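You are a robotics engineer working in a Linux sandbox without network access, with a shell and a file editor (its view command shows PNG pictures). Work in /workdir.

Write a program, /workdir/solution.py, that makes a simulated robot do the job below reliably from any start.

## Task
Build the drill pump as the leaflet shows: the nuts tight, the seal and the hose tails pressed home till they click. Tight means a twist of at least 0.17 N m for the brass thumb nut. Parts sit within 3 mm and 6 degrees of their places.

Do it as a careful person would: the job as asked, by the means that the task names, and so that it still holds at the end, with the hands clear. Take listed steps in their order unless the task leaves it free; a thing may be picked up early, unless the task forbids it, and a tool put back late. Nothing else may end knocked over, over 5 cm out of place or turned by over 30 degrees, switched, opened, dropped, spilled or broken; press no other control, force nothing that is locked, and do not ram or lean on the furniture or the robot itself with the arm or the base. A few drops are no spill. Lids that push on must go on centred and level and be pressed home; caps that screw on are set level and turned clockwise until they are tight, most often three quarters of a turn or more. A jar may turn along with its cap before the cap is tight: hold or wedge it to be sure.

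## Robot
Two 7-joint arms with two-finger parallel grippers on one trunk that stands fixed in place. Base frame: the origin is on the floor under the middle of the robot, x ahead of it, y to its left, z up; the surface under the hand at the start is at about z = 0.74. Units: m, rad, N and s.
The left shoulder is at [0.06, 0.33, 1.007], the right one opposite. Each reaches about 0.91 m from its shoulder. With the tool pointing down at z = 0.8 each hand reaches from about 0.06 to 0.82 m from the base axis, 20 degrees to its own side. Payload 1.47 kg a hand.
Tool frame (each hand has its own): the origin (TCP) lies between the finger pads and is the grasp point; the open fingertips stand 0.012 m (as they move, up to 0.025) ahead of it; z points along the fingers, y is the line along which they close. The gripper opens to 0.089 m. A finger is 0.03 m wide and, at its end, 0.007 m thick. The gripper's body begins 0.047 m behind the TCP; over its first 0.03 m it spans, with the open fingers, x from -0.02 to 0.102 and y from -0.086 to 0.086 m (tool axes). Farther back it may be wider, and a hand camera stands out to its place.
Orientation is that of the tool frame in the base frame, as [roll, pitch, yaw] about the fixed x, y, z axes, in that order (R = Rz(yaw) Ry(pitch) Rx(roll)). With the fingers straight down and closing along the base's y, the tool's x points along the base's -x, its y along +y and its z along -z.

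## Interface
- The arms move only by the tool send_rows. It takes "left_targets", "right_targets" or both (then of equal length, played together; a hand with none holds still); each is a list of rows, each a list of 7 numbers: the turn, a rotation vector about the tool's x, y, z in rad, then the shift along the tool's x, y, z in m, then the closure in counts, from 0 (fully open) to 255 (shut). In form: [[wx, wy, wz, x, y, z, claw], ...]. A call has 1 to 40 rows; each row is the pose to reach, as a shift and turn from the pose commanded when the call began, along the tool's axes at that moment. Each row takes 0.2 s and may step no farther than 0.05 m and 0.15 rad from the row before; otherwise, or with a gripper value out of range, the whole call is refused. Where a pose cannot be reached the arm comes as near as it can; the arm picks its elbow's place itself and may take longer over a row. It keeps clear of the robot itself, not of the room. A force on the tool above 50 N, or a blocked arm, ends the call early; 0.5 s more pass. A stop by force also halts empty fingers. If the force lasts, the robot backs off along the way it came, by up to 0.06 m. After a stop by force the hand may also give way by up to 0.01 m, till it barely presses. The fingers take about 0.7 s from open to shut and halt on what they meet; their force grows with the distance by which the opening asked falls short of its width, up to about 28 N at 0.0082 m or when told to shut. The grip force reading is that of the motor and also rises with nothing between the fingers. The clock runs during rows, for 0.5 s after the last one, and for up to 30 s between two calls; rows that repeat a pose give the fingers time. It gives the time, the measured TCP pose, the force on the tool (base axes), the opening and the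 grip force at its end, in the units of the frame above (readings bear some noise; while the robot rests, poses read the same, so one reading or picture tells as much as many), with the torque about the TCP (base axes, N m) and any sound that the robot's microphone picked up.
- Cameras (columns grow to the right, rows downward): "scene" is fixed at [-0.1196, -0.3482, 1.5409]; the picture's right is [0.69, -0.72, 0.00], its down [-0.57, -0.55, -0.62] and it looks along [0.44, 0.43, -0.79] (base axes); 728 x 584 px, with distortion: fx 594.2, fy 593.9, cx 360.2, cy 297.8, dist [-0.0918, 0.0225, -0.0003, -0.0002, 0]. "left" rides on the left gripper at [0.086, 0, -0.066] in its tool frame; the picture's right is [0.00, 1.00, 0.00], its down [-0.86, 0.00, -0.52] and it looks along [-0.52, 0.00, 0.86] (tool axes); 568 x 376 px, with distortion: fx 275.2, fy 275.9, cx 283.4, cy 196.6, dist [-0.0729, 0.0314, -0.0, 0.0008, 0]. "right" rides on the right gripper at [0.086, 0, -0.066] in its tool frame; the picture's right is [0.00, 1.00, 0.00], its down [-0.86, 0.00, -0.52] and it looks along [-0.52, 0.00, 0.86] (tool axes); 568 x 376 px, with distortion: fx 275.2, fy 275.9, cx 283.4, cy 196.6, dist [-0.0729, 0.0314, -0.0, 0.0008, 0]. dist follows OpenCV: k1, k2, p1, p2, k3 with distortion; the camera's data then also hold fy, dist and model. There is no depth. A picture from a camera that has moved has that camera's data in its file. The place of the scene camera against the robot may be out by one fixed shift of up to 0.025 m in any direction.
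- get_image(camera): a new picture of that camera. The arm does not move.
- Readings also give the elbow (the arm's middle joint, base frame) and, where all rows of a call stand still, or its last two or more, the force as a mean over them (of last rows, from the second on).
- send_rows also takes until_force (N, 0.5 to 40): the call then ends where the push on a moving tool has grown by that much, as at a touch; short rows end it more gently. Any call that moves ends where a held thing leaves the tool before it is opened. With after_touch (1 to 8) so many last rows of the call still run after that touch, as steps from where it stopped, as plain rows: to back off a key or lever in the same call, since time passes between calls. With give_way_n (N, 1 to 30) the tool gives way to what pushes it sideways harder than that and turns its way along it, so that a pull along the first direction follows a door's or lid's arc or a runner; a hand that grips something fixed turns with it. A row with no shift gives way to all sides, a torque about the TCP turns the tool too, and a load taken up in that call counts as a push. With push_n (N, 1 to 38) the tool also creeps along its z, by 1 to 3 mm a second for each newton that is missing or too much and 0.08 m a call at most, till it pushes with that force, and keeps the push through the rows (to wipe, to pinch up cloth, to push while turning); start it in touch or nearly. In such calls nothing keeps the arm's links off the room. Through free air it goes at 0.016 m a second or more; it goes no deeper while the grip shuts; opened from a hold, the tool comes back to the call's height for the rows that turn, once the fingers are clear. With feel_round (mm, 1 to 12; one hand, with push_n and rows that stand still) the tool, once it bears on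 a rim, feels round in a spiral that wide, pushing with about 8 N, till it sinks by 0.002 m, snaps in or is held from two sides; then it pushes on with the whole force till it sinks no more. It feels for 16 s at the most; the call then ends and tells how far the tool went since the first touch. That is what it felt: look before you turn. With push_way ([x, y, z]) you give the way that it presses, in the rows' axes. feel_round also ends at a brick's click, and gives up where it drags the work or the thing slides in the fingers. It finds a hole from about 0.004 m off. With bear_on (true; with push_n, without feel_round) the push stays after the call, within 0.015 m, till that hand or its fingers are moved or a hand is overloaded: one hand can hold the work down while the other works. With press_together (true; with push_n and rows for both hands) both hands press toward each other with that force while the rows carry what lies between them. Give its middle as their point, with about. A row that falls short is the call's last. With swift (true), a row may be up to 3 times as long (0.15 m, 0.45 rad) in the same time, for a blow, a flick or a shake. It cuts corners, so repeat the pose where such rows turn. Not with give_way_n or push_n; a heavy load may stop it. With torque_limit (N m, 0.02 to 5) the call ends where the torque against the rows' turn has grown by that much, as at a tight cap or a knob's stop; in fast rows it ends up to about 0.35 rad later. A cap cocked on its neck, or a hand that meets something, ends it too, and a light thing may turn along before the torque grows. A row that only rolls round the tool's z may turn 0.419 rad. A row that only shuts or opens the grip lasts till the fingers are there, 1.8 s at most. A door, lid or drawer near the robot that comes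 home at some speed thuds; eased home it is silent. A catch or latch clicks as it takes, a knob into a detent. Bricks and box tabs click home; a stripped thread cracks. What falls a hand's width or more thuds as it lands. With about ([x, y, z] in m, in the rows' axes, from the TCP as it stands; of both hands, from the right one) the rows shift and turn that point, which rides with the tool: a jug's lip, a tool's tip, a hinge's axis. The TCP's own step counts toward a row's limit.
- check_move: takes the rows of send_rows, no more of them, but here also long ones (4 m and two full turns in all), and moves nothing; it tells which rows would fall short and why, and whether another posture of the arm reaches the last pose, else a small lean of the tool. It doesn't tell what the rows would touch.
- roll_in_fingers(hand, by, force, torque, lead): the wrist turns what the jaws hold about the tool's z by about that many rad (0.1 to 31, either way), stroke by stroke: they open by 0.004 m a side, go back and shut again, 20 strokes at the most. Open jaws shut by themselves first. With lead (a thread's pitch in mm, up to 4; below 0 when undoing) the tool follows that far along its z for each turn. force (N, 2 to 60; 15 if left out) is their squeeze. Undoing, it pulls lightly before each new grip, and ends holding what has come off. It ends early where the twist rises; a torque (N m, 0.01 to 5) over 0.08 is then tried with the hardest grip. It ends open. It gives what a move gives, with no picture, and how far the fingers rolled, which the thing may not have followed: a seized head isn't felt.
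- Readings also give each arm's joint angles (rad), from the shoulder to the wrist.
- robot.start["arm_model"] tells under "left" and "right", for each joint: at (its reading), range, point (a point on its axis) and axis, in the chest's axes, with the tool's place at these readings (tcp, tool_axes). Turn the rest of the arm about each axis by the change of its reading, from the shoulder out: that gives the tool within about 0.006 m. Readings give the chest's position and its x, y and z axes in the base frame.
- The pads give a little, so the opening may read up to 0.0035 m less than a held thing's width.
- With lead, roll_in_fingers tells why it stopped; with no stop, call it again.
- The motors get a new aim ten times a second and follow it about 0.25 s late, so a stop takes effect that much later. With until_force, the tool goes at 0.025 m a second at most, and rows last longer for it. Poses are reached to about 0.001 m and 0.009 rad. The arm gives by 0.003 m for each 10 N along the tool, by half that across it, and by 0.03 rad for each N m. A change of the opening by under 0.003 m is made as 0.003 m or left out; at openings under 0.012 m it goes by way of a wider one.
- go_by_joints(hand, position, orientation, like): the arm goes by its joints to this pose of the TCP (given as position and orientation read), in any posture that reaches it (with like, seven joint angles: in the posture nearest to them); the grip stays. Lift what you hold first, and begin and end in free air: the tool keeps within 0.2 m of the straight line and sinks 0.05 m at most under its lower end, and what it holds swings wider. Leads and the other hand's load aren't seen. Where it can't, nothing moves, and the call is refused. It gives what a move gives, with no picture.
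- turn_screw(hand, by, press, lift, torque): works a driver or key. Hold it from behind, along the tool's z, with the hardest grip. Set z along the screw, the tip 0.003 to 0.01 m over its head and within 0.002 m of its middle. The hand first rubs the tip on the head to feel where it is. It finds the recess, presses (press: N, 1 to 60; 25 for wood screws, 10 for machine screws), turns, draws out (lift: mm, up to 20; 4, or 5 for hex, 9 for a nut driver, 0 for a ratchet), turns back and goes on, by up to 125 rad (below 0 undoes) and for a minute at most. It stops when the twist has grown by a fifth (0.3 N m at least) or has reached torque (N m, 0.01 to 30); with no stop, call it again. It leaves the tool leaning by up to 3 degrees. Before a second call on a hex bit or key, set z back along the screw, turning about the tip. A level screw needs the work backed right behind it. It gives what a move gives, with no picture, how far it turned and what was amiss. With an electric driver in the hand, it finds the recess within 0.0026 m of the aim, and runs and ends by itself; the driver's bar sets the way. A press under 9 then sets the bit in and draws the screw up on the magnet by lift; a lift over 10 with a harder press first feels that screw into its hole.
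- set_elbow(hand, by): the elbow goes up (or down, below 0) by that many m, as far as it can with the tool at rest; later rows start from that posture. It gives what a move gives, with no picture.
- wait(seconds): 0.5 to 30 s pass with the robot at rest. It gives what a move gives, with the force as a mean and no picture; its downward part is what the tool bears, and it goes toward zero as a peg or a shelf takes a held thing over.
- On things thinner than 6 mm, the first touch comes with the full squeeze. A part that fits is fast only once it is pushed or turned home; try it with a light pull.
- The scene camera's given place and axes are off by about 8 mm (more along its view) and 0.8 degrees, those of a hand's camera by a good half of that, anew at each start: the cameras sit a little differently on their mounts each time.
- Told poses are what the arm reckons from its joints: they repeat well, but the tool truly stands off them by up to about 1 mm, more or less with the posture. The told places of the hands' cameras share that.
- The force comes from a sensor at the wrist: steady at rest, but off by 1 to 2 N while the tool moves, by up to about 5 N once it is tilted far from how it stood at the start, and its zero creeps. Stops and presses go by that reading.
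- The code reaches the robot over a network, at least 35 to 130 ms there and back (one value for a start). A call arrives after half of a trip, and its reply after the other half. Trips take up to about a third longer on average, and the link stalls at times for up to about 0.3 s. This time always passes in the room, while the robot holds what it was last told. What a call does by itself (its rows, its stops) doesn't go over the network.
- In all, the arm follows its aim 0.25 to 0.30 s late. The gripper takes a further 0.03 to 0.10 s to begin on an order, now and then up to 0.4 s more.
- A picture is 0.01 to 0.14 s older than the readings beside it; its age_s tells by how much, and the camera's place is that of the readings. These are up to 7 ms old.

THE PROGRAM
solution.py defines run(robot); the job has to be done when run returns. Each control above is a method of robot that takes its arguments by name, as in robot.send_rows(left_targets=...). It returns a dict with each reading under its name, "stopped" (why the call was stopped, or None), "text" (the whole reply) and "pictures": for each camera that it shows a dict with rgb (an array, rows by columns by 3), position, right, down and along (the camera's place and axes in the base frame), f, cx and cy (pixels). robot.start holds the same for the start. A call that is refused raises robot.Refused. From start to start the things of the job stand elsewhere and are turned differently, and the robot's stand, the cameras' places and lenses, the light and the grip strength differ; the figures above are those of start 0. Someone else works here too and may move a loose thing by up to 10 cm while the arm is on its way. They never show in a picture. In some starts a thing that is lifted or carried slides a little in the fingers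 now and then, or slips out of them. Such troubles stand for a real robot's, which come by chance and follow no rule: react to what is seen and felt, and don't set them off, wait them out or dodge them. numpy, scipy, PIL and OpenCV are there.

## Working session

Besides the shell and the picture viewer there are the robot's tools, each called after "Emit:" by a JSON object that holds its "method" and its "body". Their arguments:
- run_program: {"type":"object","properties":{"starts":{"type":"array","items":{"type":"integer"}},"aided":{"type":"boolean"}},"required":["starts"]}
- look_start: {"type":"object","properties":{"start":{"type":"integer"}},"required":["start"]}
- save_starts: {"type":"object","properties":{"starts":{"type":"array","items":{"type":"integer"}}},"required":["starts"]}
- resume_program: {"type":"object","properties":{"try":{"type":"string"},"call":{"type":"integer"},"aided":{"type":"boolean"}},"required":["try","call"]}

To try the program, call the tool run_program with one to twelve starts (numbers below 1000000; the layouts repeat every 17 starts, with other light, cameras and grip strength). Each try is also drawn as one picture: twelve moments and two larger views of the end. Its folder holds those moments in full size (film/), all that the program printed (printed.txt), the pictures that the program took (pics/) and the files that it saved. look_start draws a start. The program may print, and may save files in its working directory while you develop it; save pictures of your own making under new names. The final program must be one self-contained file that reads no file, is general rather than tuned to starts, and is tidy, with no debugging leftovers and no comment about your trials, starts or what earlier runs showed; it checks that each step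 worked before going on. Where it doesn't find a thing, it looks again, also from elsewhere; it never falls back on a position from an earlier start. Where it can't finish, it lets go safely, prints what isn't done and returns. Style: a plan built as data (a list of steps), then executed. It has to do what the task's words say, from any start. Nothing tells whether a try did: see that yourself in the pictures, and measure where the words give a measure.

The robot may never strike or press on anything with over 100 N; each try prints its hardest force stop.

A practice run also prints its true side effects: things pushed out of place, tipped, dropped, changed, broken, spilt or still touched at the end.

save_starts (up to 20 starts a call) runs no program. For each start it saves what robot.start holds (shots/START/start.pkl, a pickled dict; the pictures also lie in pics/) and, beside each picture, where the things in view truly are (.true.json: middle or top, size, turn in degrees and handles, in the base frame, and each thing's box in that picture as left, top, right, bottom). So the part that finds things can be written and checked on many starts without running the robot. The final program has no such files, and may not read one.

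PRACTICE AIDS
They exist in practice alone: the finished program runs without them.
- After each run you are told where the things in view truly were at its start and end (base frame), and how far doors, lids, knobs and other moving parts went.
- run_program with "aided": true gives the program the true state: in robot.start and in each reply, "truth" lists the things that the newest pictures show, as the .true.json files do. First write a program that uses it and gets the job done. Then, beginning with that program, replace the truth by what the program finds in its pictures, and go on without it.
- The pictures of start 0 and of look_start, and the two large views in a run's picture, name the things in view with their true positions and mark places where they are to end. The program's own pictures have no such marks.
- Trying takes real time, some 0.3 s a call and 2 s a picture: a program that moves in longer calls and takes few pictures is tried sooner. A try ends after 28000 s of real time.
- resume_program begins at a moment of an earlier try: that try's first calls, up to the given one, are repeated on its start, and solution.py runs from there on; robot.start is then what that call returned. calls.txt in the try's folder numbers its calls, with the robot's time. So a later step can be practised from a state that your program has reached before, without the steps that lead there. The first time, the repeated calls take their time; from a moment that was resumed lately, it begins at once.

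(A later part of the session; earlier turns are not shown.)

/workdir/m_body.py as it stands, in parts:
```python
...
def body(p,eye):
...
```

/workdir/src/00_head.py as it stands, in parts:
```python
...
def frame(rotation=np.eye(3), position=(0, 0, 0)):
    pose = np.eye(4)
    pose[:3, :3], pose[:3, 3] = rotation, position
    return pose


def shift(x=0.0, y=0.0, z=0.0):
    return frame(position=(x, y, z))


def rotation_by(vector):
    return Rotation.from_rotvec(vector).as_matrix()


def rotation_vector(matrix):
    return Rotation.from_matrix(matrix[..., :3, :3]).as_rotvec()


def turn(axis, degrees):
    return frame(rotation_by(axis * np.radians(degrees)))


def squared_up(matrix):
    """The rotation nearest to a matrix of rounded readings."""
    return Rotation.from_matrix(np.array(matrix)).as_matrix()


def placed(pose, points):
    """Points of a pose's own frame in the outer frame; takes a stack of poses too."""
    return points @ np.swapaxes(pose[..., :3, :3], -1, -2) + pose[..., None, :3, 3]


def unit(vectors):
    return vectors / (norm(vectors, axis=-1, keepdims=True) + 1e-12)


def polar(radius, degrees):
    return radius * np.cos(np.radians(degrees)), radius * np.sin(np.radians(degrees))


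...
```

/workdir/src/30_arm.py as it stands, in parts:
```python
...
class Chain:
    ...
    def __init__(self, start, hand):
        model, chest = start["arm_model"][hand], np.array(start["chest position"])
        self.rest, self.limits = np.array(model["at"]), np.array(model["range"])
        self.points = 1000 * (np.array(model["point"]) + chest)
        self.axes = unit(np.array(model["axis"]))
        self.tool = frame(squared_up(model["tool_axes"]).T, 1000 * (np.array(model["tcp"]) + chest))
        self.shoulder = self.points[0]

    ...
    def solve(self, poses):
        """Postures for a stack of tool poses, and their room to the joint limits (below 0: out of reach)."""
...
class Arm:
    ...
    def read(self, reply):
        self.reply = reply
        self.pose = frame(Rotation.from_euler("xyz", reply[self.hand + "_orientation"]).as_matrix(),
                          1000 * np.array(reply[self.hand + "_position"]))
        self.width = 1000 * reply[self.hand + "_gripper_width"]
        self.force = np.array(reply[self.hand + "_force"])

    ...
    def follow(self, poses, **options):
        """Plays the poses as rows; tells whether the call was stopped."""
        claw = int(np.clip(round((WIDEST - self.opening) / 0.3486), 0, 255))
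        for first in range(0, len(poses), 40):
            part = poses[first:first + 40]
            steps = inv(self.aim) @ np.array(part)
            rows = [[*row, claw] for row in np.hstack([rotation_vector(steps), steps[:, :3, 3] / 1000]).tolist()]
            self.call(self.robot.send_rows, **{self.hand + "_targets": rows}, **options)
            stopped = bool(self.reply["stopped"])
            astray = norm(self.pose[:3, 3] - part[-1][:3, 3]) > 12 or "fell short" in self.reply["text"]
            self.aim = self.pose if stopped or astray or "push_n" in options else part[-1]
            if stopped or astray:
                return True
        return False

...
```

```bash
cd /workdir
cat > src/10_shapes.py <<'E'
# ---------------------------------------------------------------- shapes

Solid = namedtuple("Solid", "centre half is_round bore bore_at bevel")


def post(radius, z0, z1, at=(0, 0), bore=0.0, bore_at=None, bevel=0.0):
    return Solid((*at, (z0 + z1) / 2), (radius, radius, (z1 - z0) / 2), True, bore, bore_at or at, bevel)


def block(x0, x1, y0, y1, z0, z1, bore=0.0, bore_at=None, bevel=0.0):
    """A box; its bevel rounds the upright corners."""
    centre = ((x0 + x1) / 2, (y0 + y1) / 2, (z0 + z1) / 2)
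    return Solid(centre, (abs(x1 - x0) / 2, abs(y1 - y0) / 2, abs(z1 - z0) / 2), False, bore,
                 bore_at or centre[:2], bevel)


def ring(radius, z, at=(0, 0)):
    """Points of a level circle, each followed by its direction."""
    count = int(max(12, min(2.5 * radius, 30 + radius)))
    c, s = polar(1.0, (np.arange(count) + 0.5) * 360 / count)
    return np.stack([at[0] + radius * c, at[1] + radius * s, z + 0 * c, -s, c, 0 * c], 1)


def stretch(a, b, trim=0.0):
    """Points of a straight edge, each followed by its direction."""
    a, way = np.array(a, float), np.subtract(b, a)
    length = norm(way) - 2 * trim
    count = int(max(1, min(length / 2.5, 15 + length / 15)))
    along = trim + length * (np.arange(count) + 0.5) / count
    return np.hstack([a + along[:, None] * unit(way), np.tile(unit(way), (count, 1))])


def solid_edges(solid):
    (x, y, z), (a, b, c) = solid.centre, solid.half
    corners = [(x - a, y - b), (x + a, y - b), (x + a, y + b), (x - a, y + b)]
    edges = []
    for level in (z - c, z + c):
        if solid.is_round:
            edges.append(ring(a - solid.bevel, level, (x, y)))
        else:
            edges += [stretch((*p, level), (*q, level), solid.bevel)
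                      for p, q in zip(corners, corners[1:] + corners[:1])]
        if solid.bore:
            edges.append(ring(solid.bore, level, solid.bore_at))
    if not solid.is_round and not solid.bevel and c > 4:
        edges += [stretch((*p, z - c), (*p, z + c)) for p in corners]
    return np.vstack(edges)


def solid_corners(solid):
    """Points whose hull is the solid."""
    if solid.is_round:
        outline = np.transpose(polar(1.0, np.arange(0, 360, 15)))
    else:
        outline = list(product((-1, 1), repeat=2))
    return np.array([(*p, z) for p in outline for z in (-1, 1)]) * solid.half + solid.centre


def solid_core(solid):
    """Points well inside the solid's material."""
    if solid.is_round:
        return ring((solid.half[0] + solid.bore) / 2, solid.centre[2], solid.centre[:2])[::2, :3]
    return np.array(list(product((-0.6, 0, 0.6), repeat=3))) * solid.half + solid.centre


def slab_span(start, way, half):
    """Where rays enter and leave the space between two faces."""
    way = np.where(abs(way) < 1e-9, 1e-9, way)
    return -start / way - half / abs(way), -start / way + half / abs(way)


def circle_span(start, way, radius):
    """Where rays enter and leave an upright cylinder; a miss leaves before it enters."""
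    speed = np.sum(way ** 2, -1) + 1e-12
    middle = -np.sum(start * way, -1) / speed
    square = middle ** 2 - (np.sum(start ** 2, -1) - radius ** 2) / speed
    half = np.sign(square) * np.sqrt(abs(square))
    return middle - half, middle + half


class Shape:
    """Cylinders and boxes along z, with the edges that a picture of them shows."""

    def __init__(self, solids, marks=()):
        self.solids = solids
        self.centre, self.half, self.is_round, self.bore, self.bore_at, _ = map(np.array, zip(*solids))
        self.hulls = [solid_corners(solid) for solid in solids]
        self.corners = np.vstack(self.hulls)
        self.middle = (self.corners.min(0) + self.corners.max(0)) / 2
        self.radius = norm(self.corners - self.middle, axis=1).max()
        self.core = np.vstack([solid_core(solid) for solid in solids])
        edges = [solid_edges(solid) for solid in solids]
        self.edges = np.vstack([own[~np.delete(self.holds(own[:, :3], 0.3), k, 1).any(1)]
                                for k, own in enumerate(edges)] + list(marks))

    def holds(self, points, margin):
        """For each point and each solid: whether the point lies within the margin of it."""
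        local = points[..., None, :] - self.centre
        inside = (abs(local) < self.half + margin).all(-1)
        inside &= ~self.is_round | (norm(local[..., :2], axis=-1) < self.half[:, 0] + margin)
        return inside & (norm(points[..., None, :2] - self.bore_at, axis=-1) > self.bore - max(margin, 1e-6))

    def outline(self, eye):
        """The edges, and the flanks of the cylinders as seen from the eye."""
        flanks = []
        for (x, y, z), (radius, _, height) in zip(self.centre[self.is_round], self.half[self.is_round]):
            distance = np.hypot(eye[0] - x, eye[1] - y)
            if height > 2 and distance > 1.3 * radius:
                bearing = np.degrees(np.arctan2(eye[1] - y, eye[0] - x))
                for side in (-1, 1):
                    dx, dy = polar(radius, bearing + side * np.degrees(np.arccos(radius / distance)))
                    flanks.append(stretch((x + dx, y + dy, z - height), (x + dx, y + dy, z + height), 0.7))
        return np.vstack([self.edges] + flanks)

    def hides(self, eye, points, margin):
        """Whether the shape, grown by the margin, stands between the eye and each point."""
        start, way = eye - self.centre, (points - eye)[:, None]
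        enter, leave = slab_span(start, way, self.half + margin)
        first, last = circle_span(start[:, :2], way[..., :2], self.half[:, 0] + margin)
        enter = np.maximum(enter.max(-1), np.where(self.is_round, first, 0).clip(0))
        leave = np.minimum(leave.min(-1), np.where(self.is_round, last, 1).clip(None, 1))
        first, last = circle_span(eye[:2] - self.bore_at, way[..., :2], self.bore - margin)
        return ((enter < leave) & ~((self.bore > 0) & (first <= enter) & (leave <= last))).any(1)


STUDS = [polar(46, bearing) for bearing in (0, 120, 240)]
PORTS = [(0, 76), (0, -76)]
TABLE = -12.0                       # the table's top, from the board's

BODY = Shape([block(-58, 60, -95, 95, 0, 5.3, bevel=11), post(43, 5.3, 14, bore=5.2),
              post(43, 14, 40, bore=32, bore_at=(-3, 0))]
             + [post(11, 5.3, 40, at) for at in STUDS] + [post(3, 40, 64, at, bevel=1) for at in STUDS]
             + [post(15, 5.3, 40, at, bore=7.15) for at in PORTS]
             + [block(-15, 15, y / 2, y, 5.3, 40, bore=7.15, bore_at=(0, y), bevel=0.1) for _, y in PORTS],
             [ring(3.4, 5.3, at) for at in product((-44, 46), (-80, 80))])
BOARD = Shape([block(-165, 165, -290, 290, TABLE, 0, bevel=8), block(-41, 11, 124, 176, 0, 12, bore=5.2, bevel=3),
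               block(-120, -80, 95, 270, 0, 9, bevel=3)]
              + [block(-48, -12, y - 18, y + 18, 0, 14, bore=7.75, bevel=3) for y in (-150, -210)]
              + [block(20, 140, y - 4, y + 4, 0, 10, bevel=1) for y in (-185, -225)])
ROTOR = Shape([post(5, 0, 7, bevel=1), post(28, 7, 33), post(5, 33, 79, bevel=1.3)],
              [stretch(*placed(turn(Z, bearing), np.array([(10, y, 33), (27, y, 33)])))
               for bearing in (0, 90, 180, 270) for y in (-3.3, 3.3)])
VANE = Shape([block(-9, 9, -2.5, 2.5, 0, 24)])
GASKET = Shape([post(43, 0, 3, bore=35)] + [post(11, 0, 3, at, bore=3.5) for at in STUDS])
COVER = Shape([post(43, 0, 7, bore=5.85), post(13.5, 7, 22, bore=5.85)]
              + [post(11, 0, 7, at, bore=3.5) for at in STUDS])
NUT = Shape([post(7, 0, 7, bore=3.3, bevel=0.3), post(11.8, 7, 18, bore=3.3, bevel=0.3)])
SEAL = Shape([post(17.2, 0, 7, bore=13.5), post(17.2, 7, 13, bore=6.1)])
TAIL = Shape([post(7, 0, 12, bore=4, bevel=0.7), post(12.3, 12, 25, bore=4, bevel=0.5),
              post(6.8, 25, 50, bore=4, bevel=1.2)])

WIDEST = 88.9
CAMERA = np.array([86.4, 0, -66.4])         # a hand's camera and its line of sight, in the tool's frame
SIGHT = np.array([-0.5173, 0, 0.8558])


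def fingertips(opening):
    """How far the fingertips stand ahead of the TCP."""
    return np.sqrt(55 ** 2 - (opening / 2 - 9) ** 2) - 30.04


@lru_cache(maxsize=None)
def fingers(opening):
    tip, face = fingertips(opening), opening / 2
    links = [(15, 0, 7, 0, 39), (13, 0, 13, 10, 52), (7, 8, 30, 45, 68), (7, 25, 50, 60, 85)]
    return Shape([block(-x, x, side * (face + y0), side * (face + y1), tip - z1, tip - z0)
                  for x, y0, y1, z0, z1 in links for side in (-1, 1)])


class Thing:
    """A shape at a pose."""

    def __init__(self, shape, pose):
        self.shape, self.pose = shape, pose

    @property
    def middle(self):
        return placed(self.pose, self.shape.middle[None])[0]

    def hides(self, eye, points, margin):
        local = placed(inv(self.pose), np.vstack([eye, points]))
        rays, towards = unit(local[1:] - local[0]), self.shape.middle - local[0]
        near = norm(np.cross(rays, towards), axis=1) < self.shape.radius + margin
        hidden = np.zeros(len(points), bool)
        if near.any():
            hidden[near] = self.shape.hides(local[0], local[1:][near], margin)
        return hidden


E
cat > src/20_vision.py <<'E'
# ---------------------------------------------------------------- pictures

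class View:
    """A picture of a hand's camera, taken at rest."""

    def __init__(self, picture, arm):
        self.arm, self.picture = arm, picture
        axes = squared_up([picture["right"], picture["down"], picture["along"]]).T
        self.told = frame(axes, 1000 * np.array(picture["position"]))
        self.fingers = Thing(fingers(round(arm.width)), arm.pose)
        self.image = cv2.GaussianBlur(picture["rgb"].astype(np.float32), (0, 0), 0.6)

    @property
    def pose(self):
        return self.told @ self.arm.mount

    def lens(self, local):
        """Pixels of points given in the camera's frame."""
        picture = self.picture
        k1, k2, p1, p2, k3 = picture["dist"]
        x, y = np.clip(local[:, :2] / np.maximum(local[:, 2:], 1), -1.5, 1.5).T
        r = x * x + y * y
        gain = 1 + r * (k1 + r * (k2 + r * k3))
        return np.stack([picture["f"] * (x * gain + 2 * p1 * x * y + p2 * (r + 2 * x * x)) + picture["cx"],
                         picture["fy"] * (y * gain + p1 * (r + 2 * y * y) + 2 * p2 * x * y) + picture["cy"]], 1)

    def pixels(self, points):
        return self.lens(placed(inv(self.pose), points))

    def shows(self, points, others):
        """Whether each point is in the picture, with neither the fingers nor other things in front of it."""
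        pixels, eye = self.pixels(points), self.pose[:3, 3]
        shown = ((pixels > 5) & (pixels < np.array(self.image.shape[1::-1]) - 6)).all(1)
        for thing in [self.fingers] + others:
            shown[shown] = ~thing.hides(eye, points[shown], 1.2 if thing is self.fingers else -0.4)
        return shown

    def outline(self, thing, others):
        """A thing's edge points that should show here: in its frame, as pixels, and the edges' normals."""
        eye = (inv(thing.pose) @ self.pose)[:3, 3]
        edges = thing.shape.outline(eye)
        edges = edges[~thing.shape.hides(eye, edges[:, :3], -0.3)]
        edges = edges[self.shows(placed(thing.pose, edges[:, :3]), others)]
        pixels = self.pixels(placed(thing.pose, edges[:, :3]))
        along = unit(self.pixels(placed(thing.pose, edges[:, :3] + 0.1 * edges[:, 3:])) - pixels)
        return edges[:, :3], pixels, along[:, ::-1] * (-1, 1)

    def nearest_edges(self, pixels, normals, reach):
        """How far along each normal the likeliest edge lies, and how clear it is (0 to 1)."""
        if not len(pixels):
            return np.zeros(0), np.zeros(0)
        steps = np.arange(-reach - 1, reach + 1.01, 0.5)
        spots = pixels[:, None] + steps[:, None] * normals[:, None]
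        aside = (normals[:, ::-1] * (-1, 1))[:, None]
        profile = sum(cv2.remap(self.image, (spots + k * aside).astype(np.float32), None, cv2.INTER_CUBIC)
                      for k in (-1, 0, 1)) / 3
        slope, steps = norm(profile[:, 2:] - profile[:, :-2], axis=2), steps[2:-2]
        before, here, after = slope[:, :-2], slope[:, 1:-1], slope[:, 2:]
        peaks = here * ((here >= before) & (here >= after))
        best = np.arange(len(pixels)), np.argmax(np.sqrt(peaks) * np.exp(-0.5 * (steps / reach) ** 2), 1)
        bend = np.minimum(before[best] - 2 * here[best] + after[best], -1e-6)
        offsets = steps[best[1]] + 0.25 * np.clip((before[best] - after[best]) / bend, -2, 2)
        return offsets, np.clip(peaks[best] / 6 - 0.5, 0, 1)


def moved_by(thing, step, axes):
    """The thing's pose after a shift and a turn about its middle, both given along the axes."""
    middle = thing.middle
    return frame(rotation_by(axes @ step[3:]), middle + axes @ step[:3]) @ shift(*-middle) @ thing.pose


def slack(level=20.0, upward=20.0, tilt=30.0, spin=30.0):
    """How far a fit may doubt a pose: shifts in mm and turns in degrees."""
    return np.r_[level, level, upward, np.radians([tilt, tilt, spin])]


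def fit(things, views, others, reaches, doubt, axes=np.eye(3), arms=()):
    """Moves the things until their outlines lie on the pictures' edges; sets the arms' camera mounts too."""
    doubt = np.r_[np.tile(doubt, len(things)), np.tile(slack(6, 6, 1, 1), len(arms))]
    total = np.zeros(len(doubt))
    for reach in reaches:
        slopes, offsets, clarity = [], [], []
        for (k, thing), view in product(enumerate(things), views):
            points, pixels, normals = view.outline(thing, [t for t in others if t is not thing])
            found = view.nearest_edges(pixels, normals, reach)
            points = placed(thing.pose, points)
            local = placed(inv(view.pose), points)
            by_local = np.stack([np.sum((view.lens(local + 0.1 * axis) - pixels) * normals, 1) / 0.1
                                 for axis in np.eye(3)], 1)
            by_base = by_local @ view.pose[:3, :3].T
            rows = np.zeros((len(points), len(total) // 6, 6))
            rows[:, k] = np.hstack([by_base @ axes, np.cross(points - thing.middle, by_base) @ axes])
            if view.arm in arms:
                rows[:, len(things) + arms.index(view.arm)] = -np.hstack([by_local, np.cross(local, by_local)])
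            slopes.append(rows.reshape(len(points), len(total)))
            offsets.append(found[0])
            clarity.append(found[1])
        slopes, offsets, clarity = map(np.concatenate, (slopes, offsets, clarity))
        step = np.zeros(len(total))
        for scale in np.array([4, 2, 1, 1, 1]) * max(0.3, reach / 6):
            weighted = slopes.T * clarity / (1 + ((offsets - slopes @ step) / scale) ** 2)
            step = np.linalg.solve(weighted @ slopes + np.diag(doubt ** -2), weighted @ offsets - total / doubt ** 2)
        total += step
        for thing, own in zip(things, step.reshape(-1, 6)):
            thing.pose = moved_by(thing, own, axes)
        for arm, own in zip(arms, step.reshape(-1, 6)[len(things):]):
            arm.mount = arm.mount @ frame(rotation_by(own[3:]), own[:3])


def agreement(thing, views, others):
    """The share of a thing's outline that the pictures bear out, and the number of its points in view."""
    matches = []
    for view in views:
        _, pixels, normals = view.outline(thing, [t for t in others if t is not thing])
        offsets, clarity = view.nearest_edges(pixels, normals, 1.5)
        matches.append(clarity / (1 + (offsets / 0.8) ** 4))
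    matches = np.concatenate(matches)
    return matches.sum() / max(len(matches), 1), len(matches)


E
cat > dev/data.py <<'E'
import pickle,glob,json,sys,time,os
for f in sorted(glob.glob('/workdir/src/*.py')): exec(compile(open(f).read(),f,'exec'))
from PIL import Image
class FakeArm:
    def __init__(s,h): s.hand=h; s.mount=np.eye(4); s.gain=np.ones(3)
def load(start):
    d=glob.glob(f'/workdir/runs/0[12][019]_start{start}/data.pkl')[0]; D=pickle.load(open(d,'rb'))
    arms={h:FakeArm(h) for h in('left','right')}; V=[]; T=[]
    for x in D:
        a=arms[x['hand']]; a.pose=x['pose']; a.width=x['width']; v=View(x['picture'],a); v.tag=x['tag']; V.append(v)
        for t in x['truth'] or []:
            if 'centre' in t and not any(u['name']==t['name'] and norm(np.subtract(u['centre'],t['centre']))<.015 for u in T): T.append(t)
    return arms,V,T
def draw(view,things,others=(),zoom=1,half=None,centre=None):
    img=view.picture['rgb']; c=np.array([284,188.]) if centre is None else view.pixels(np.array([centre],float))[0]
    hs=np.array([284,188]) if half is None else np.array([half,half])
    M=np.array([[zoom,0,zoom*(hs[0]-c[0])],[0,zoom,zoom*(hs[1]-c[1])]],float); im=cv2.warpAffine(img,M,tuple(int(x) for x in 2*hs*zoom),flags=cv2.INTER_CUBIC)
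    for t in things:
        _,px,n=view.outline(t,[o for o in list(things)+list(others) if o is not t]); off,cl=view.nearest_edges(px,n,1.5)
        for p,o,k in zip(px@M[:,:2].T+M[:,2],off,cl): cv2.circle(im,(int(p[0]*16),int(p[1]*16)),14,(255,0,255) if abs(o)<.8 and k>.5 else (0,255,255),-1,cv2.LINE_AA,4)
    return im
def sheet(ims,cols,out='/workdir/v/a.png'):
    ims=list(ims)
    while len(ims)%cols: ims.append(ims[0]*0)
    Image.fromarray(np.vstack([np.hstack(ims[i:i+cols]) for i in range(0,len(ims),cols)])).save(out)
E
cat > dev/t_cal.py <<'E'
exec(open('/workdir/dev/data.py').read())
out={}
for s in range(18,35):
    arms,V,T=load(s); S=[v for v in V if v.tag in('first','survey')]
    b=1000*np.array([t for t in T if 'parts board' in t['name']][0]['centre'])
    board=Thing(BOARD,shift(b[0],b[1],752)); body=Thing(BODY,shift(b[0]+35,b[1],752)); t=time.time()
    A=list(arms.values())
    fit([body,board],S,[body,board],(10,8,6,4,3,2,1.5,1.5),slack(20,5,1,5),arms=A)
    f=lambda P:np.round(np.r_[P[:3,3],1000*rotation_vector(P)],1)
    print(s,'body',f(shift(-b[0]-35,-b[1],-752)@body.pose),'board',f(shift(-b[0],-b[1],-752)@board.pose),*[f(a.mount) for a in A],'%.2f %.2f'%(agreement(body,S,[])[0],agreement(board,S,[body])[0]),'%.1fs'%(time.time()-t))
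    out[s]=(body.pose,board.pose,{h:a.mount for h,a in arms.items()})
    if s==20: sheet([draw(v,[body,board]) for v in S[:9]],3)
pickle.dump(out,open('/workdir/dev/cal.pkl','wb'))
E
python3 - <<'E'
import re
p='/workdir/src/30_arm.py'; s=open(p).read(); s=s.replace('"fell short" in','"out of reach" in'); open(p,'w').write(s)
E
python3 dev/t_cal.py | tr -s ' '
```

```text
18 body [ 0.4 -0.2 0.5 -0.1 -0.3 -2. ] board [ 0.3 -0.1 -0.3 -0.5 -0.5 -2.8] [ 0.6 -2.8 0.6 2.7 10.9 5.1] [-2.7 -3.2 0.6 0.6 -3.9 6.8] 0.79 0.73 1.0s
19 body [ 0.6 -0.1 0.6 -0.5 -0.4 -0.9] board [ 0.5 -0. -0.3 -0.1 -3.3 -2. ] [ 0.5 -0. -3.4 -6.4 11.2 -1.6] [ 3.6 -0.5 1.8 -2.8 0.6 -0.6] 0.83 0.75 1.0s
20 body [-0.7 -0.5 -0.1 -1.2 2.5 3.4] board [-0.8 -0.7 -0.7 -0.4 1. 4.4] [-1.3 -1.9 7.7 -2.4 3.8 -6.2] [-1.9 0.1 -4. 0.7 -5.1 6.9] 0.79 0.74 0.9s
21 body [-0. 0.6 0.5 -0.3 -0.6 0.9] board [-0. 0.5 -0.6 0. -1.5 1.3] [ 2.4 -1.4 -5. 9.5 5.7 2.1] [-1.3 -1.2 -1.3 -2.6 -4.4 5.5] 0.82 0.72 0.9s
22 body [-0.2 0.2 0.8 0.2 0.5 1.6] board [-0.2 0.1 0.1 0.7 -2.3 1.6] [ 5.4 2.8 -0.5 -2.9 6.1 -3.7] [ -5.9 -0.4 -0.7 -2.8 -0.2 -10.1] 0.85 0.75 0.9s
23 body [ 0.6 0.2 0.2 -0.2 -0.1 -6.4] board [ 0.5 0.5 -0.2 -1.2 -0. -7.5] [ 4.1 -1.6 1.2 -0.7 -4.8 4.7] [ 7. -1.9 5.6 -3.8 -3.6 7.1] 0.73 0.68 0.9s
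24 body [ 0.4 0.4 0.7 1.2 -0.1 -2.5] board [ 0.3 0.6 0. 0.7 -0.7 -1.9] [-0.8 0.2 3.3 -1. 7. 3.4] [ 2.9 1.4 10.7 -3.9 1.9 7.1] 0.80 0.70 0.9s
25 body [ 0.8 0.3 0.7 0.5 -2.4 4.6] board [ 0.7 0.1 -0.3 0.1 -2. 4.6] [-1.1 0.2 4. -1.8 7. -5.3] [ 1. -1.7 -13.5 8.8 14.7 -17.5] 0.83 0.72 0.9s
26 body [ 0.4 -0. 1.1 -1.4 1. 0.2] board [ 0.1 -0.1 0.3 -0.6 -2.2 -0.2] [ 2.8 0.6 5.2 0.2 -1. -0.4] [ 3.3 1.2 2.4 3.6 -1.4 0. ] 0.79 0.75 0.9s
27 body [-0.4 -0.2 0.9 0.4 1.7 5.2] board [-0.2 -0.5 -0.2 0.8 -0.2 6.7] [ -0.4 0. 4.1 8.9 4. -12.1] [-4. -2.9 -4.2 6.5 -3.2 -1. ] 0.80 0.72 0.9s
28 body [ 0.2 -0.4 0.9 -1.7 -0.2 -1.5] board [-0. -0.5 0.1 -0.4 -2.5 -0.7] [ 1.1 -0. -7.2 -4.2 -1.8 2.3] [ 0.6 0.7 -4.3 6.6 -6.1 -8.5] 0.83 0.70 0.9s
29 body [-0.9 -0.2 1.1 -0.5 2.4 3. ] board [-0.9 -0.5 0. -1.9 1.8 4. ] [ 4.2 -5.3 11.9 -3.7 -4.1 4.5] [-0.5 -0.1 2.2 5.3 3.5 -4.6] 0.79 0.72 0.9s
30 body [ 0.8 -0.3 -0.7 -0.3 -0. -1.6] board [ 0.7 -0.3 -1.5 -0.7 -0.7 -1.9] [ 0.3 1.6 14.5 2. -4.3 3.2] [-1.9 3.8 5.3 -4.4 7.4 6.3] 0.83 0.77 0.9s
31 body [-0.3 0.4 0.2 1.1 2.6 0.4] board [-0.5 0.4 -0.4 0.6 0.5 0.9] [ 0.2 -3. 4.8 1.6 -7.1 -2.2] [-4.5 0.2 -2.8 12.1 3. -1. ] 0.86 0.69 0.9s
32 body [-1. 0.1 1.6 2.3 1.9 2.7] board [-0.9 -0.7 -0.2 1.4 -0.3 4.7] [ 0.3 1.7 -0.7 -2.5 3.2 -4.7] [ 0.9 4.5 1.7 -0.7 14.7 -5.8] 0.67 0.64 0.9s
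33 body [ 0.5 0. 1.3 2.5 -0.1 -0.7] board [ 0.4 0. 0.4 2.1 -1.1 -2.4] [ 0.3 3.4 -5.3 0.8 5.3 11.7] [ 0.7 0.4 -8.2 0.6 -9.4 6.5] 0.81 0.75 0.9s
34 body [-0.5 -0.2 1.1 -0.4 0.4 4.2] board [-0.3 -0.6 -0.1 0.3 -2.4 5.7] [-0.4 1.6 1.1 -1.1 2.8 -2.8] [ 1.6 -2.2 -4.8 3.4 6. -2.8] 0.77 0.71 0.9s
```

View /workdir/v/a.png

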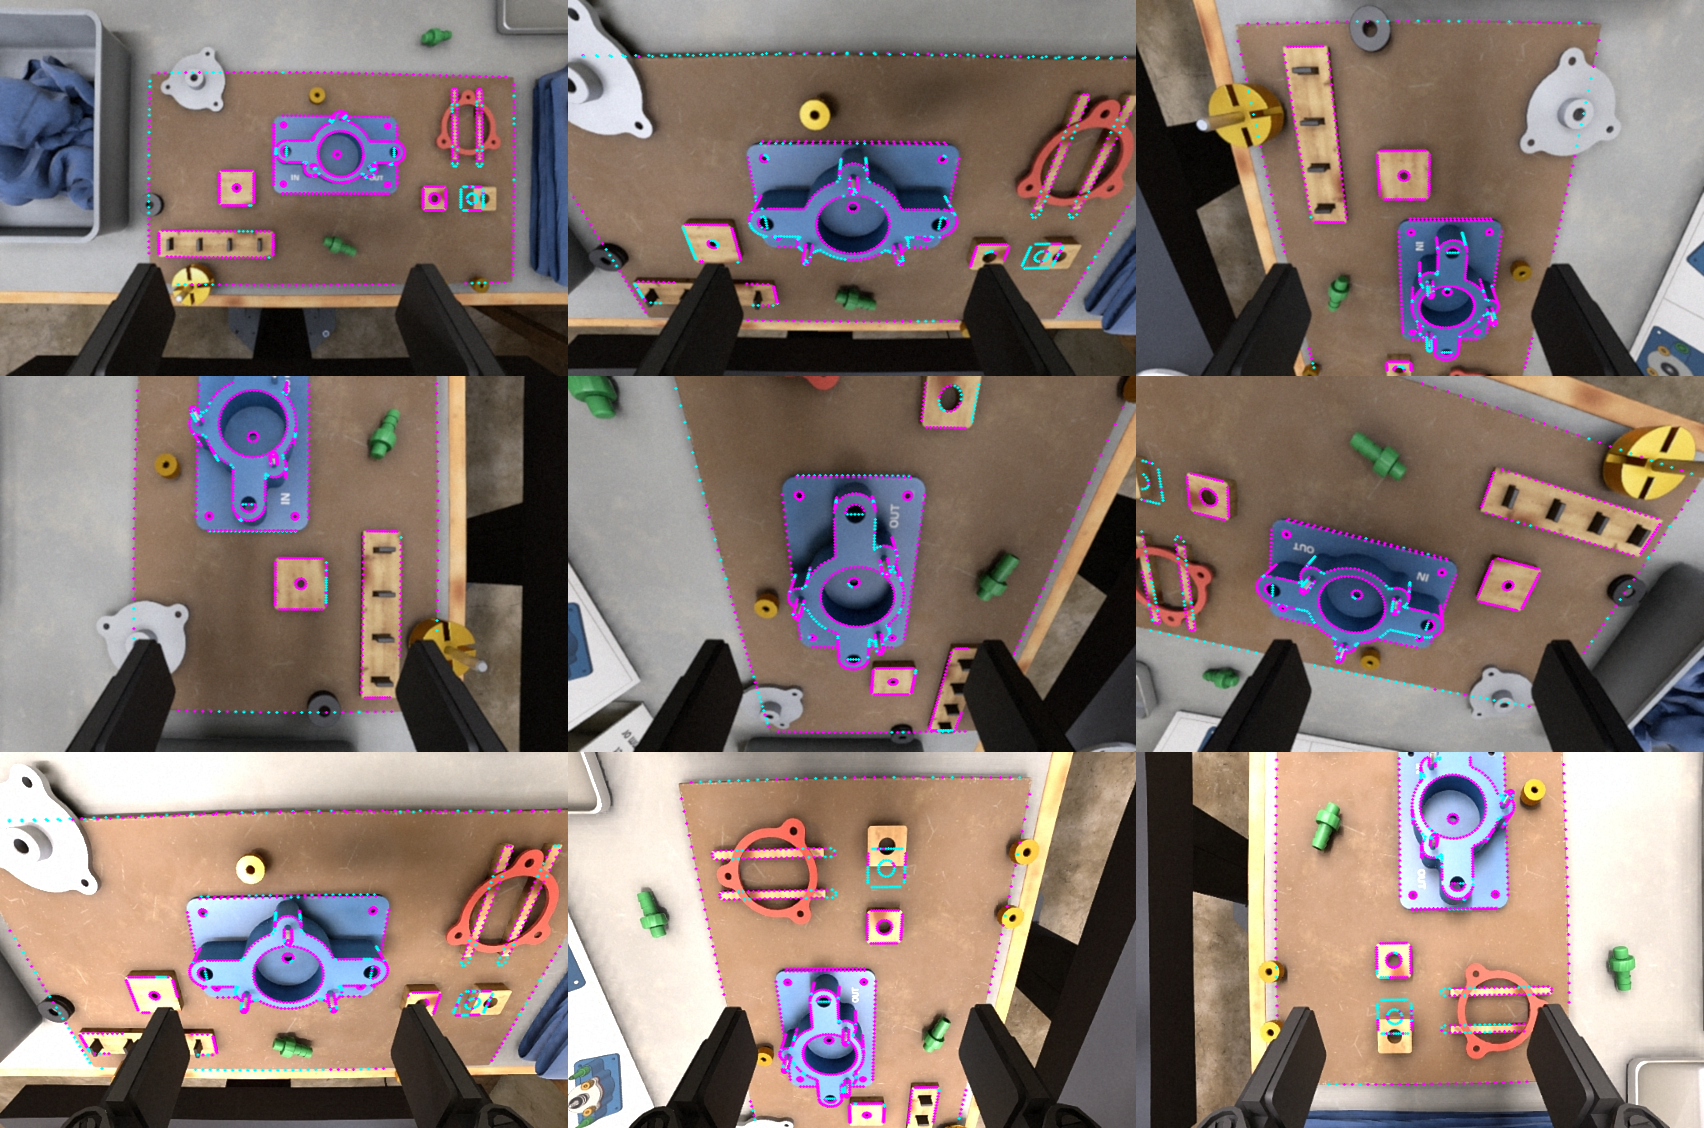

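```bash
cd /workdir && cat > dev/t_ortho.py <<'E'
exec(open('/workdir/dev/data.py').read())
cal=pickle.load(open('/workdir/dev/cal.pkl','rb'))
ims=[]
for (x0,x1,y0,y1,z) in ((-70,10,-270,-120,14),(10,160,-280,-130,10),(-130,20,90,280,9)):
    acc=[]
    for s in (21,22,24,28,31,33):
        arms,V,T=load(s); body,board,m=cal[s]
        for h in m: arms[h].mount=m[h]
        g=np.stack(np.meshgrid(np.arange(x0,x1,.25),np.arange(y0,y0+190,.25),[z]),-1)[:,:,0]
        for v in V:
            if v.tag!='survey': continue
            P=placed(board,g.reshape(-1,3)); c=P.mean(0)[None]
            if not v.shows(c,[])[0] or norm(c-v.pose[:3,3])>400: continue
            acc.append(cv2.remap(v.picture['rgb'],v.pixels(P).reshape(*g.shape[:2],2).astype(np.float32),None,cv2.INTER_CUBIC))
    im=np.median(acc,0).astype(np.uint8)
    for x in range(x0,x1,10): im[:,(x-x0)*4]=im[:,(x-x0)*4]*0.7; cv2.putText(im,str(x),((x-x0)*4+1,12),0,.35,(255,255,255))
    for y in range(y0,y0+190,10): im[(y-y0)*4]=im[(y-y0)*4]*0.7; cv2.putText(im,str(y),(1,(y-y0)*4+10),0,.35,(255,255,255))
    ims.append(im)
Image.fromarray(np.hstack(ims)).save('/workdir/v/a.png')
E
python3 dev/t_ortho.py
```

```text
(no output)
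```

View /workdir/v/a.png

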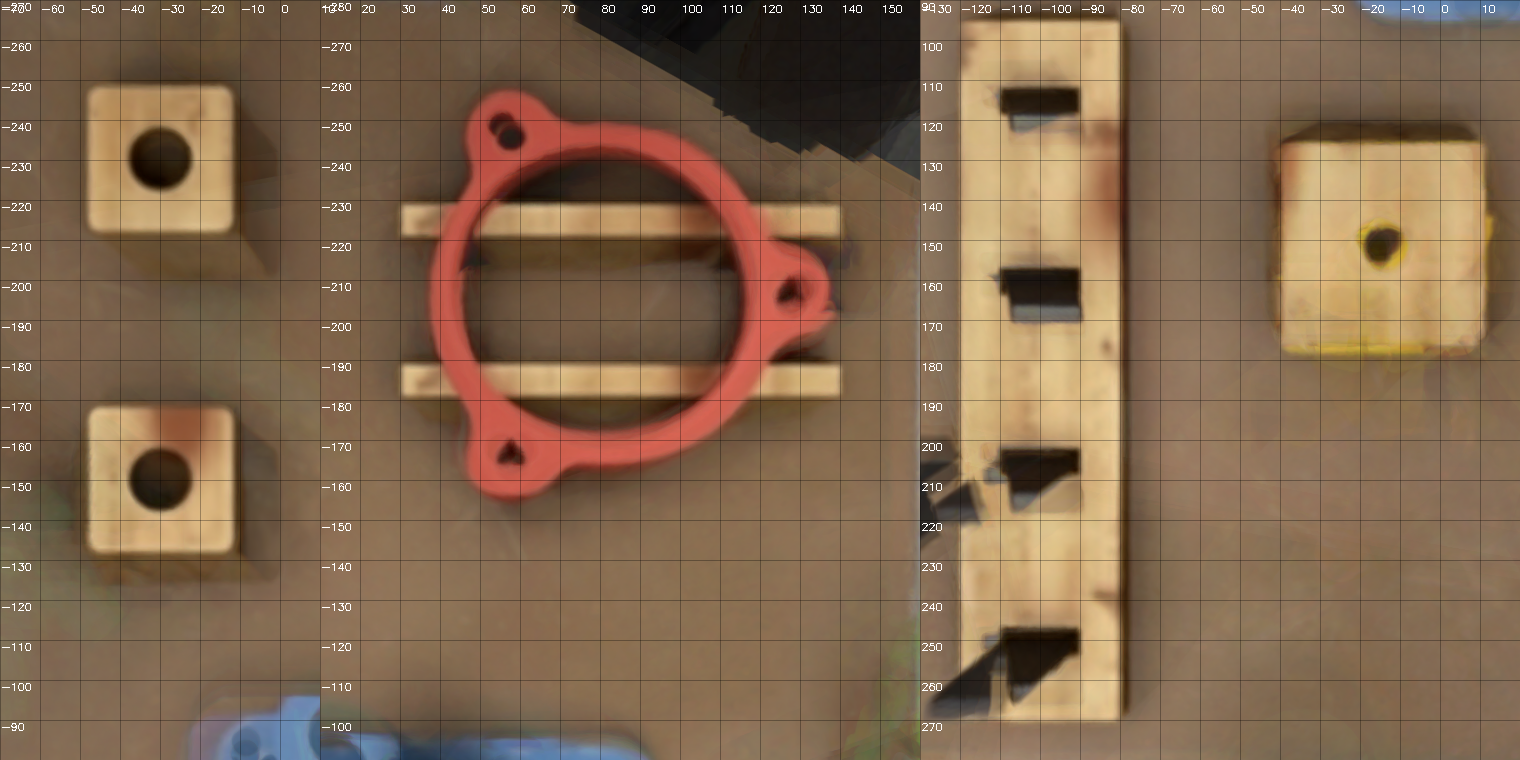

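```bash
cd /workdir && python3 - <<'E'
p='/workdir/src/10_shapes.py'; s=open(p).read()
s=s.replace("for y in (-150, -210)]","for y in (-150, -230)]").replace("block(20, 140,","block(30, 140,")
s=s.replace("""        edges += [stretch((*p, z - c), (*p, z + c)) for p in corners]
    return np.vstack(edges)
""","""        edges += [stretch((*p, z - c), (*p, z + c)) for p in corners]
    edges = np.vstack(edges)
    return edges[norm(edges[:, :2] - solid.bore_at, axis=1) > solid.bore - 0.1]
""")
open(p,'w').write(s)
E
python3 dev/t_cal.py | tr -s ' ' | cut -c1-200 | head -5
cat > dev/t_col.py <<'E'
exec(open('/workdir/dev/data.py').read())
cal=pickle.load(open('/workdir/dev/cal.pkl','rb'))
rows=[]
for s in range(18,35):
    arms,V,T=load(s); body,board,m=cal[s]; line=''
    for h in m: arms[h].mount=m[h]
    g=placed(board,np.array(list(product(np.arange(-150,151,15),np.arange(-270,271,15),[0.]))))
    for h in m:
        med=[]
        for v in V:
            if v.arm.hand==h:
                px=v.pixels(g[v.shows(g,[Thing(BODY,body),Thing(BOARD,board)])]).astype(int); med.append(np.median(v.image[px[:,1],px[:,0]],0))
        line+=' %s %s sd %s'%(h[0],np.round(np.median(med,0)),np.round(np.std(med,0)))
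        arms[h].ref=np.median(med,0)
    print(s,line)
    ims=[]
    for t in T:
        if any(n in t['name'] for n in('rotor','cover','nut','seal','tail')):
            c=1000*np.array(t['centre']); vs=[v for v in V if v.tag=='survey' and v.shows(c[None],[])[0]]
            ims+=[np.clip(draw(v,[],half=20,zoom=1.5,centre=c)*(np.array([135,105,85])/v.arm.ref),0,255).astype(np.uint8) for v in (vs+vs+vs)[:3]]
    rows.append(np.hstack(ims))
Image.fromarray(np.vstack(rows)).save('/workdir/v/a.png')
E
python3 dev/t_col.py
```

```text
18 body [ 0.4 -0.2 0.4 -0.2 -0.4 -2. ] board [ 0.3 -0.2 -0.3 -1. 0.8 -2.7] [ 0.6 -2.8 0.7 2.8 10.9 5.1] [-2.8 -3.2 0.7 0.6 -3.6 6.9] 0.80 0.82 0.9s
19 body [ 0.6 -0.1 0.6 -0.5 -0.4 -0.9] board [ 0.6 -0.1 -0.2 -1. -1.9 -1.9] [ 0.4 -0.1 -3.3 -6.4 11.5 -1.4] [ 3.6 -0.4 1.8 -2.5 0.6 -0.7] 0.84 0.84 0.9s
20 body [-0.7 -0.5 -0.3 -1.1 2.5 3.3] board [-0.7 -0.7 -0.7 -1. 2.6 4.5] [-1.4 -2. 7.8 -2.5 3.8 -6.5] [-1.7 0.1 -3.8 1. -5.6 7.2] 0.80 0.82 0.9s
21 body [-0. 0.6 0.5 -0.3 -0.6 0.9] board [ 0. 0.5 -0.6 -0.6 -0.3 1.5] [ 2.4 -1.4 -5. 9.5 5.6 2.2] [-1.3 -1.2 -1.3 -2.5 -4.6 5.4] 0.83 0.81 0.9s
22 body [-0.2 0.2 0.8 0.2 0.5 1.5] board [-0.2 0.1 0.1 0.2 -1. 1.6] [ 5.5 2.8 -0.5 -2.8 6. -3.7] [ -5.9 -0.4 -0.6 -2.6 -0.1 -10.1] 0.86 0.84 0.9s
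18  l [141. 107.  78.] sd [7. 5. 4.] r [144. 112.  85.] sd [7. 6. 6.]
19  l [140. 114.  84.] sd [8. 7. 6.] r [148. 127.  97.] sd [8. 7. 6.]
20  l [125. 102.  84.] sd [5. 4. 3.] r [205. 162. 129.] sd [21. 17. 15.]
21  l [132. 111.  91.] sd [8. 7. 6.] r [140. 114.  91.] sd [8. 9. 8.]
22  l [161. 123.  91.] sd [10.  8.  6.] r [134. 105.  82.] sd [15. 13. 10.]
23  l [136. 105.  74.] sd [9. 7. 5.] r [150. 111.  78.] sd [16. 12. 10.]
24  l [125. 103.  78.] sd [11.  9.  7.] r [143. 112.  79.] sd [14. 11.  9.]
25  l [152. 118.  87.] sd [8. 6. 5.] r [155. 118.  87.] sd [12. 10.  8.]
26  l [141. 113.  85.] sd [17. 13. 11.] r [141. 117.  91.] sd [8. 7. 5.]
27  l [113. 100.  82.] sd [6. 6. 6.] r [141. 116.  92.] sd [13. 11. 10.]
28  l [141. 114.  88.] sd [6. 5. 4.] r [139. 115.  93.] sd [6. 5. 5.]
29  l [131. 108.  83.] sd [15. 13. 10.] r [157. 128.  96.] sd [4. 4. 4.]
30  l [153. 116.  84.] sd [10.  8.  7.] r [156. 126.  94.] sd [14. 12. 10.]
31  l [149. 124. 101.] sd [6. 6. 5.] r [120. 100.  82.] sd [10.  8.  8.]
32  l [135. 115.  94.] sd [21. 18. 15.] r [135. 116.  90.] sd [10.  9.  8.]
33  l [130. 100.  70.] sd [7. 6. 5.] r [132. 112.  85.] sd [9. 8. 7.]
34  l [151. 117.  83.] sd [10.  7.  6.] r [141. 116.  87.] sd [10.  9.  8.]
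```

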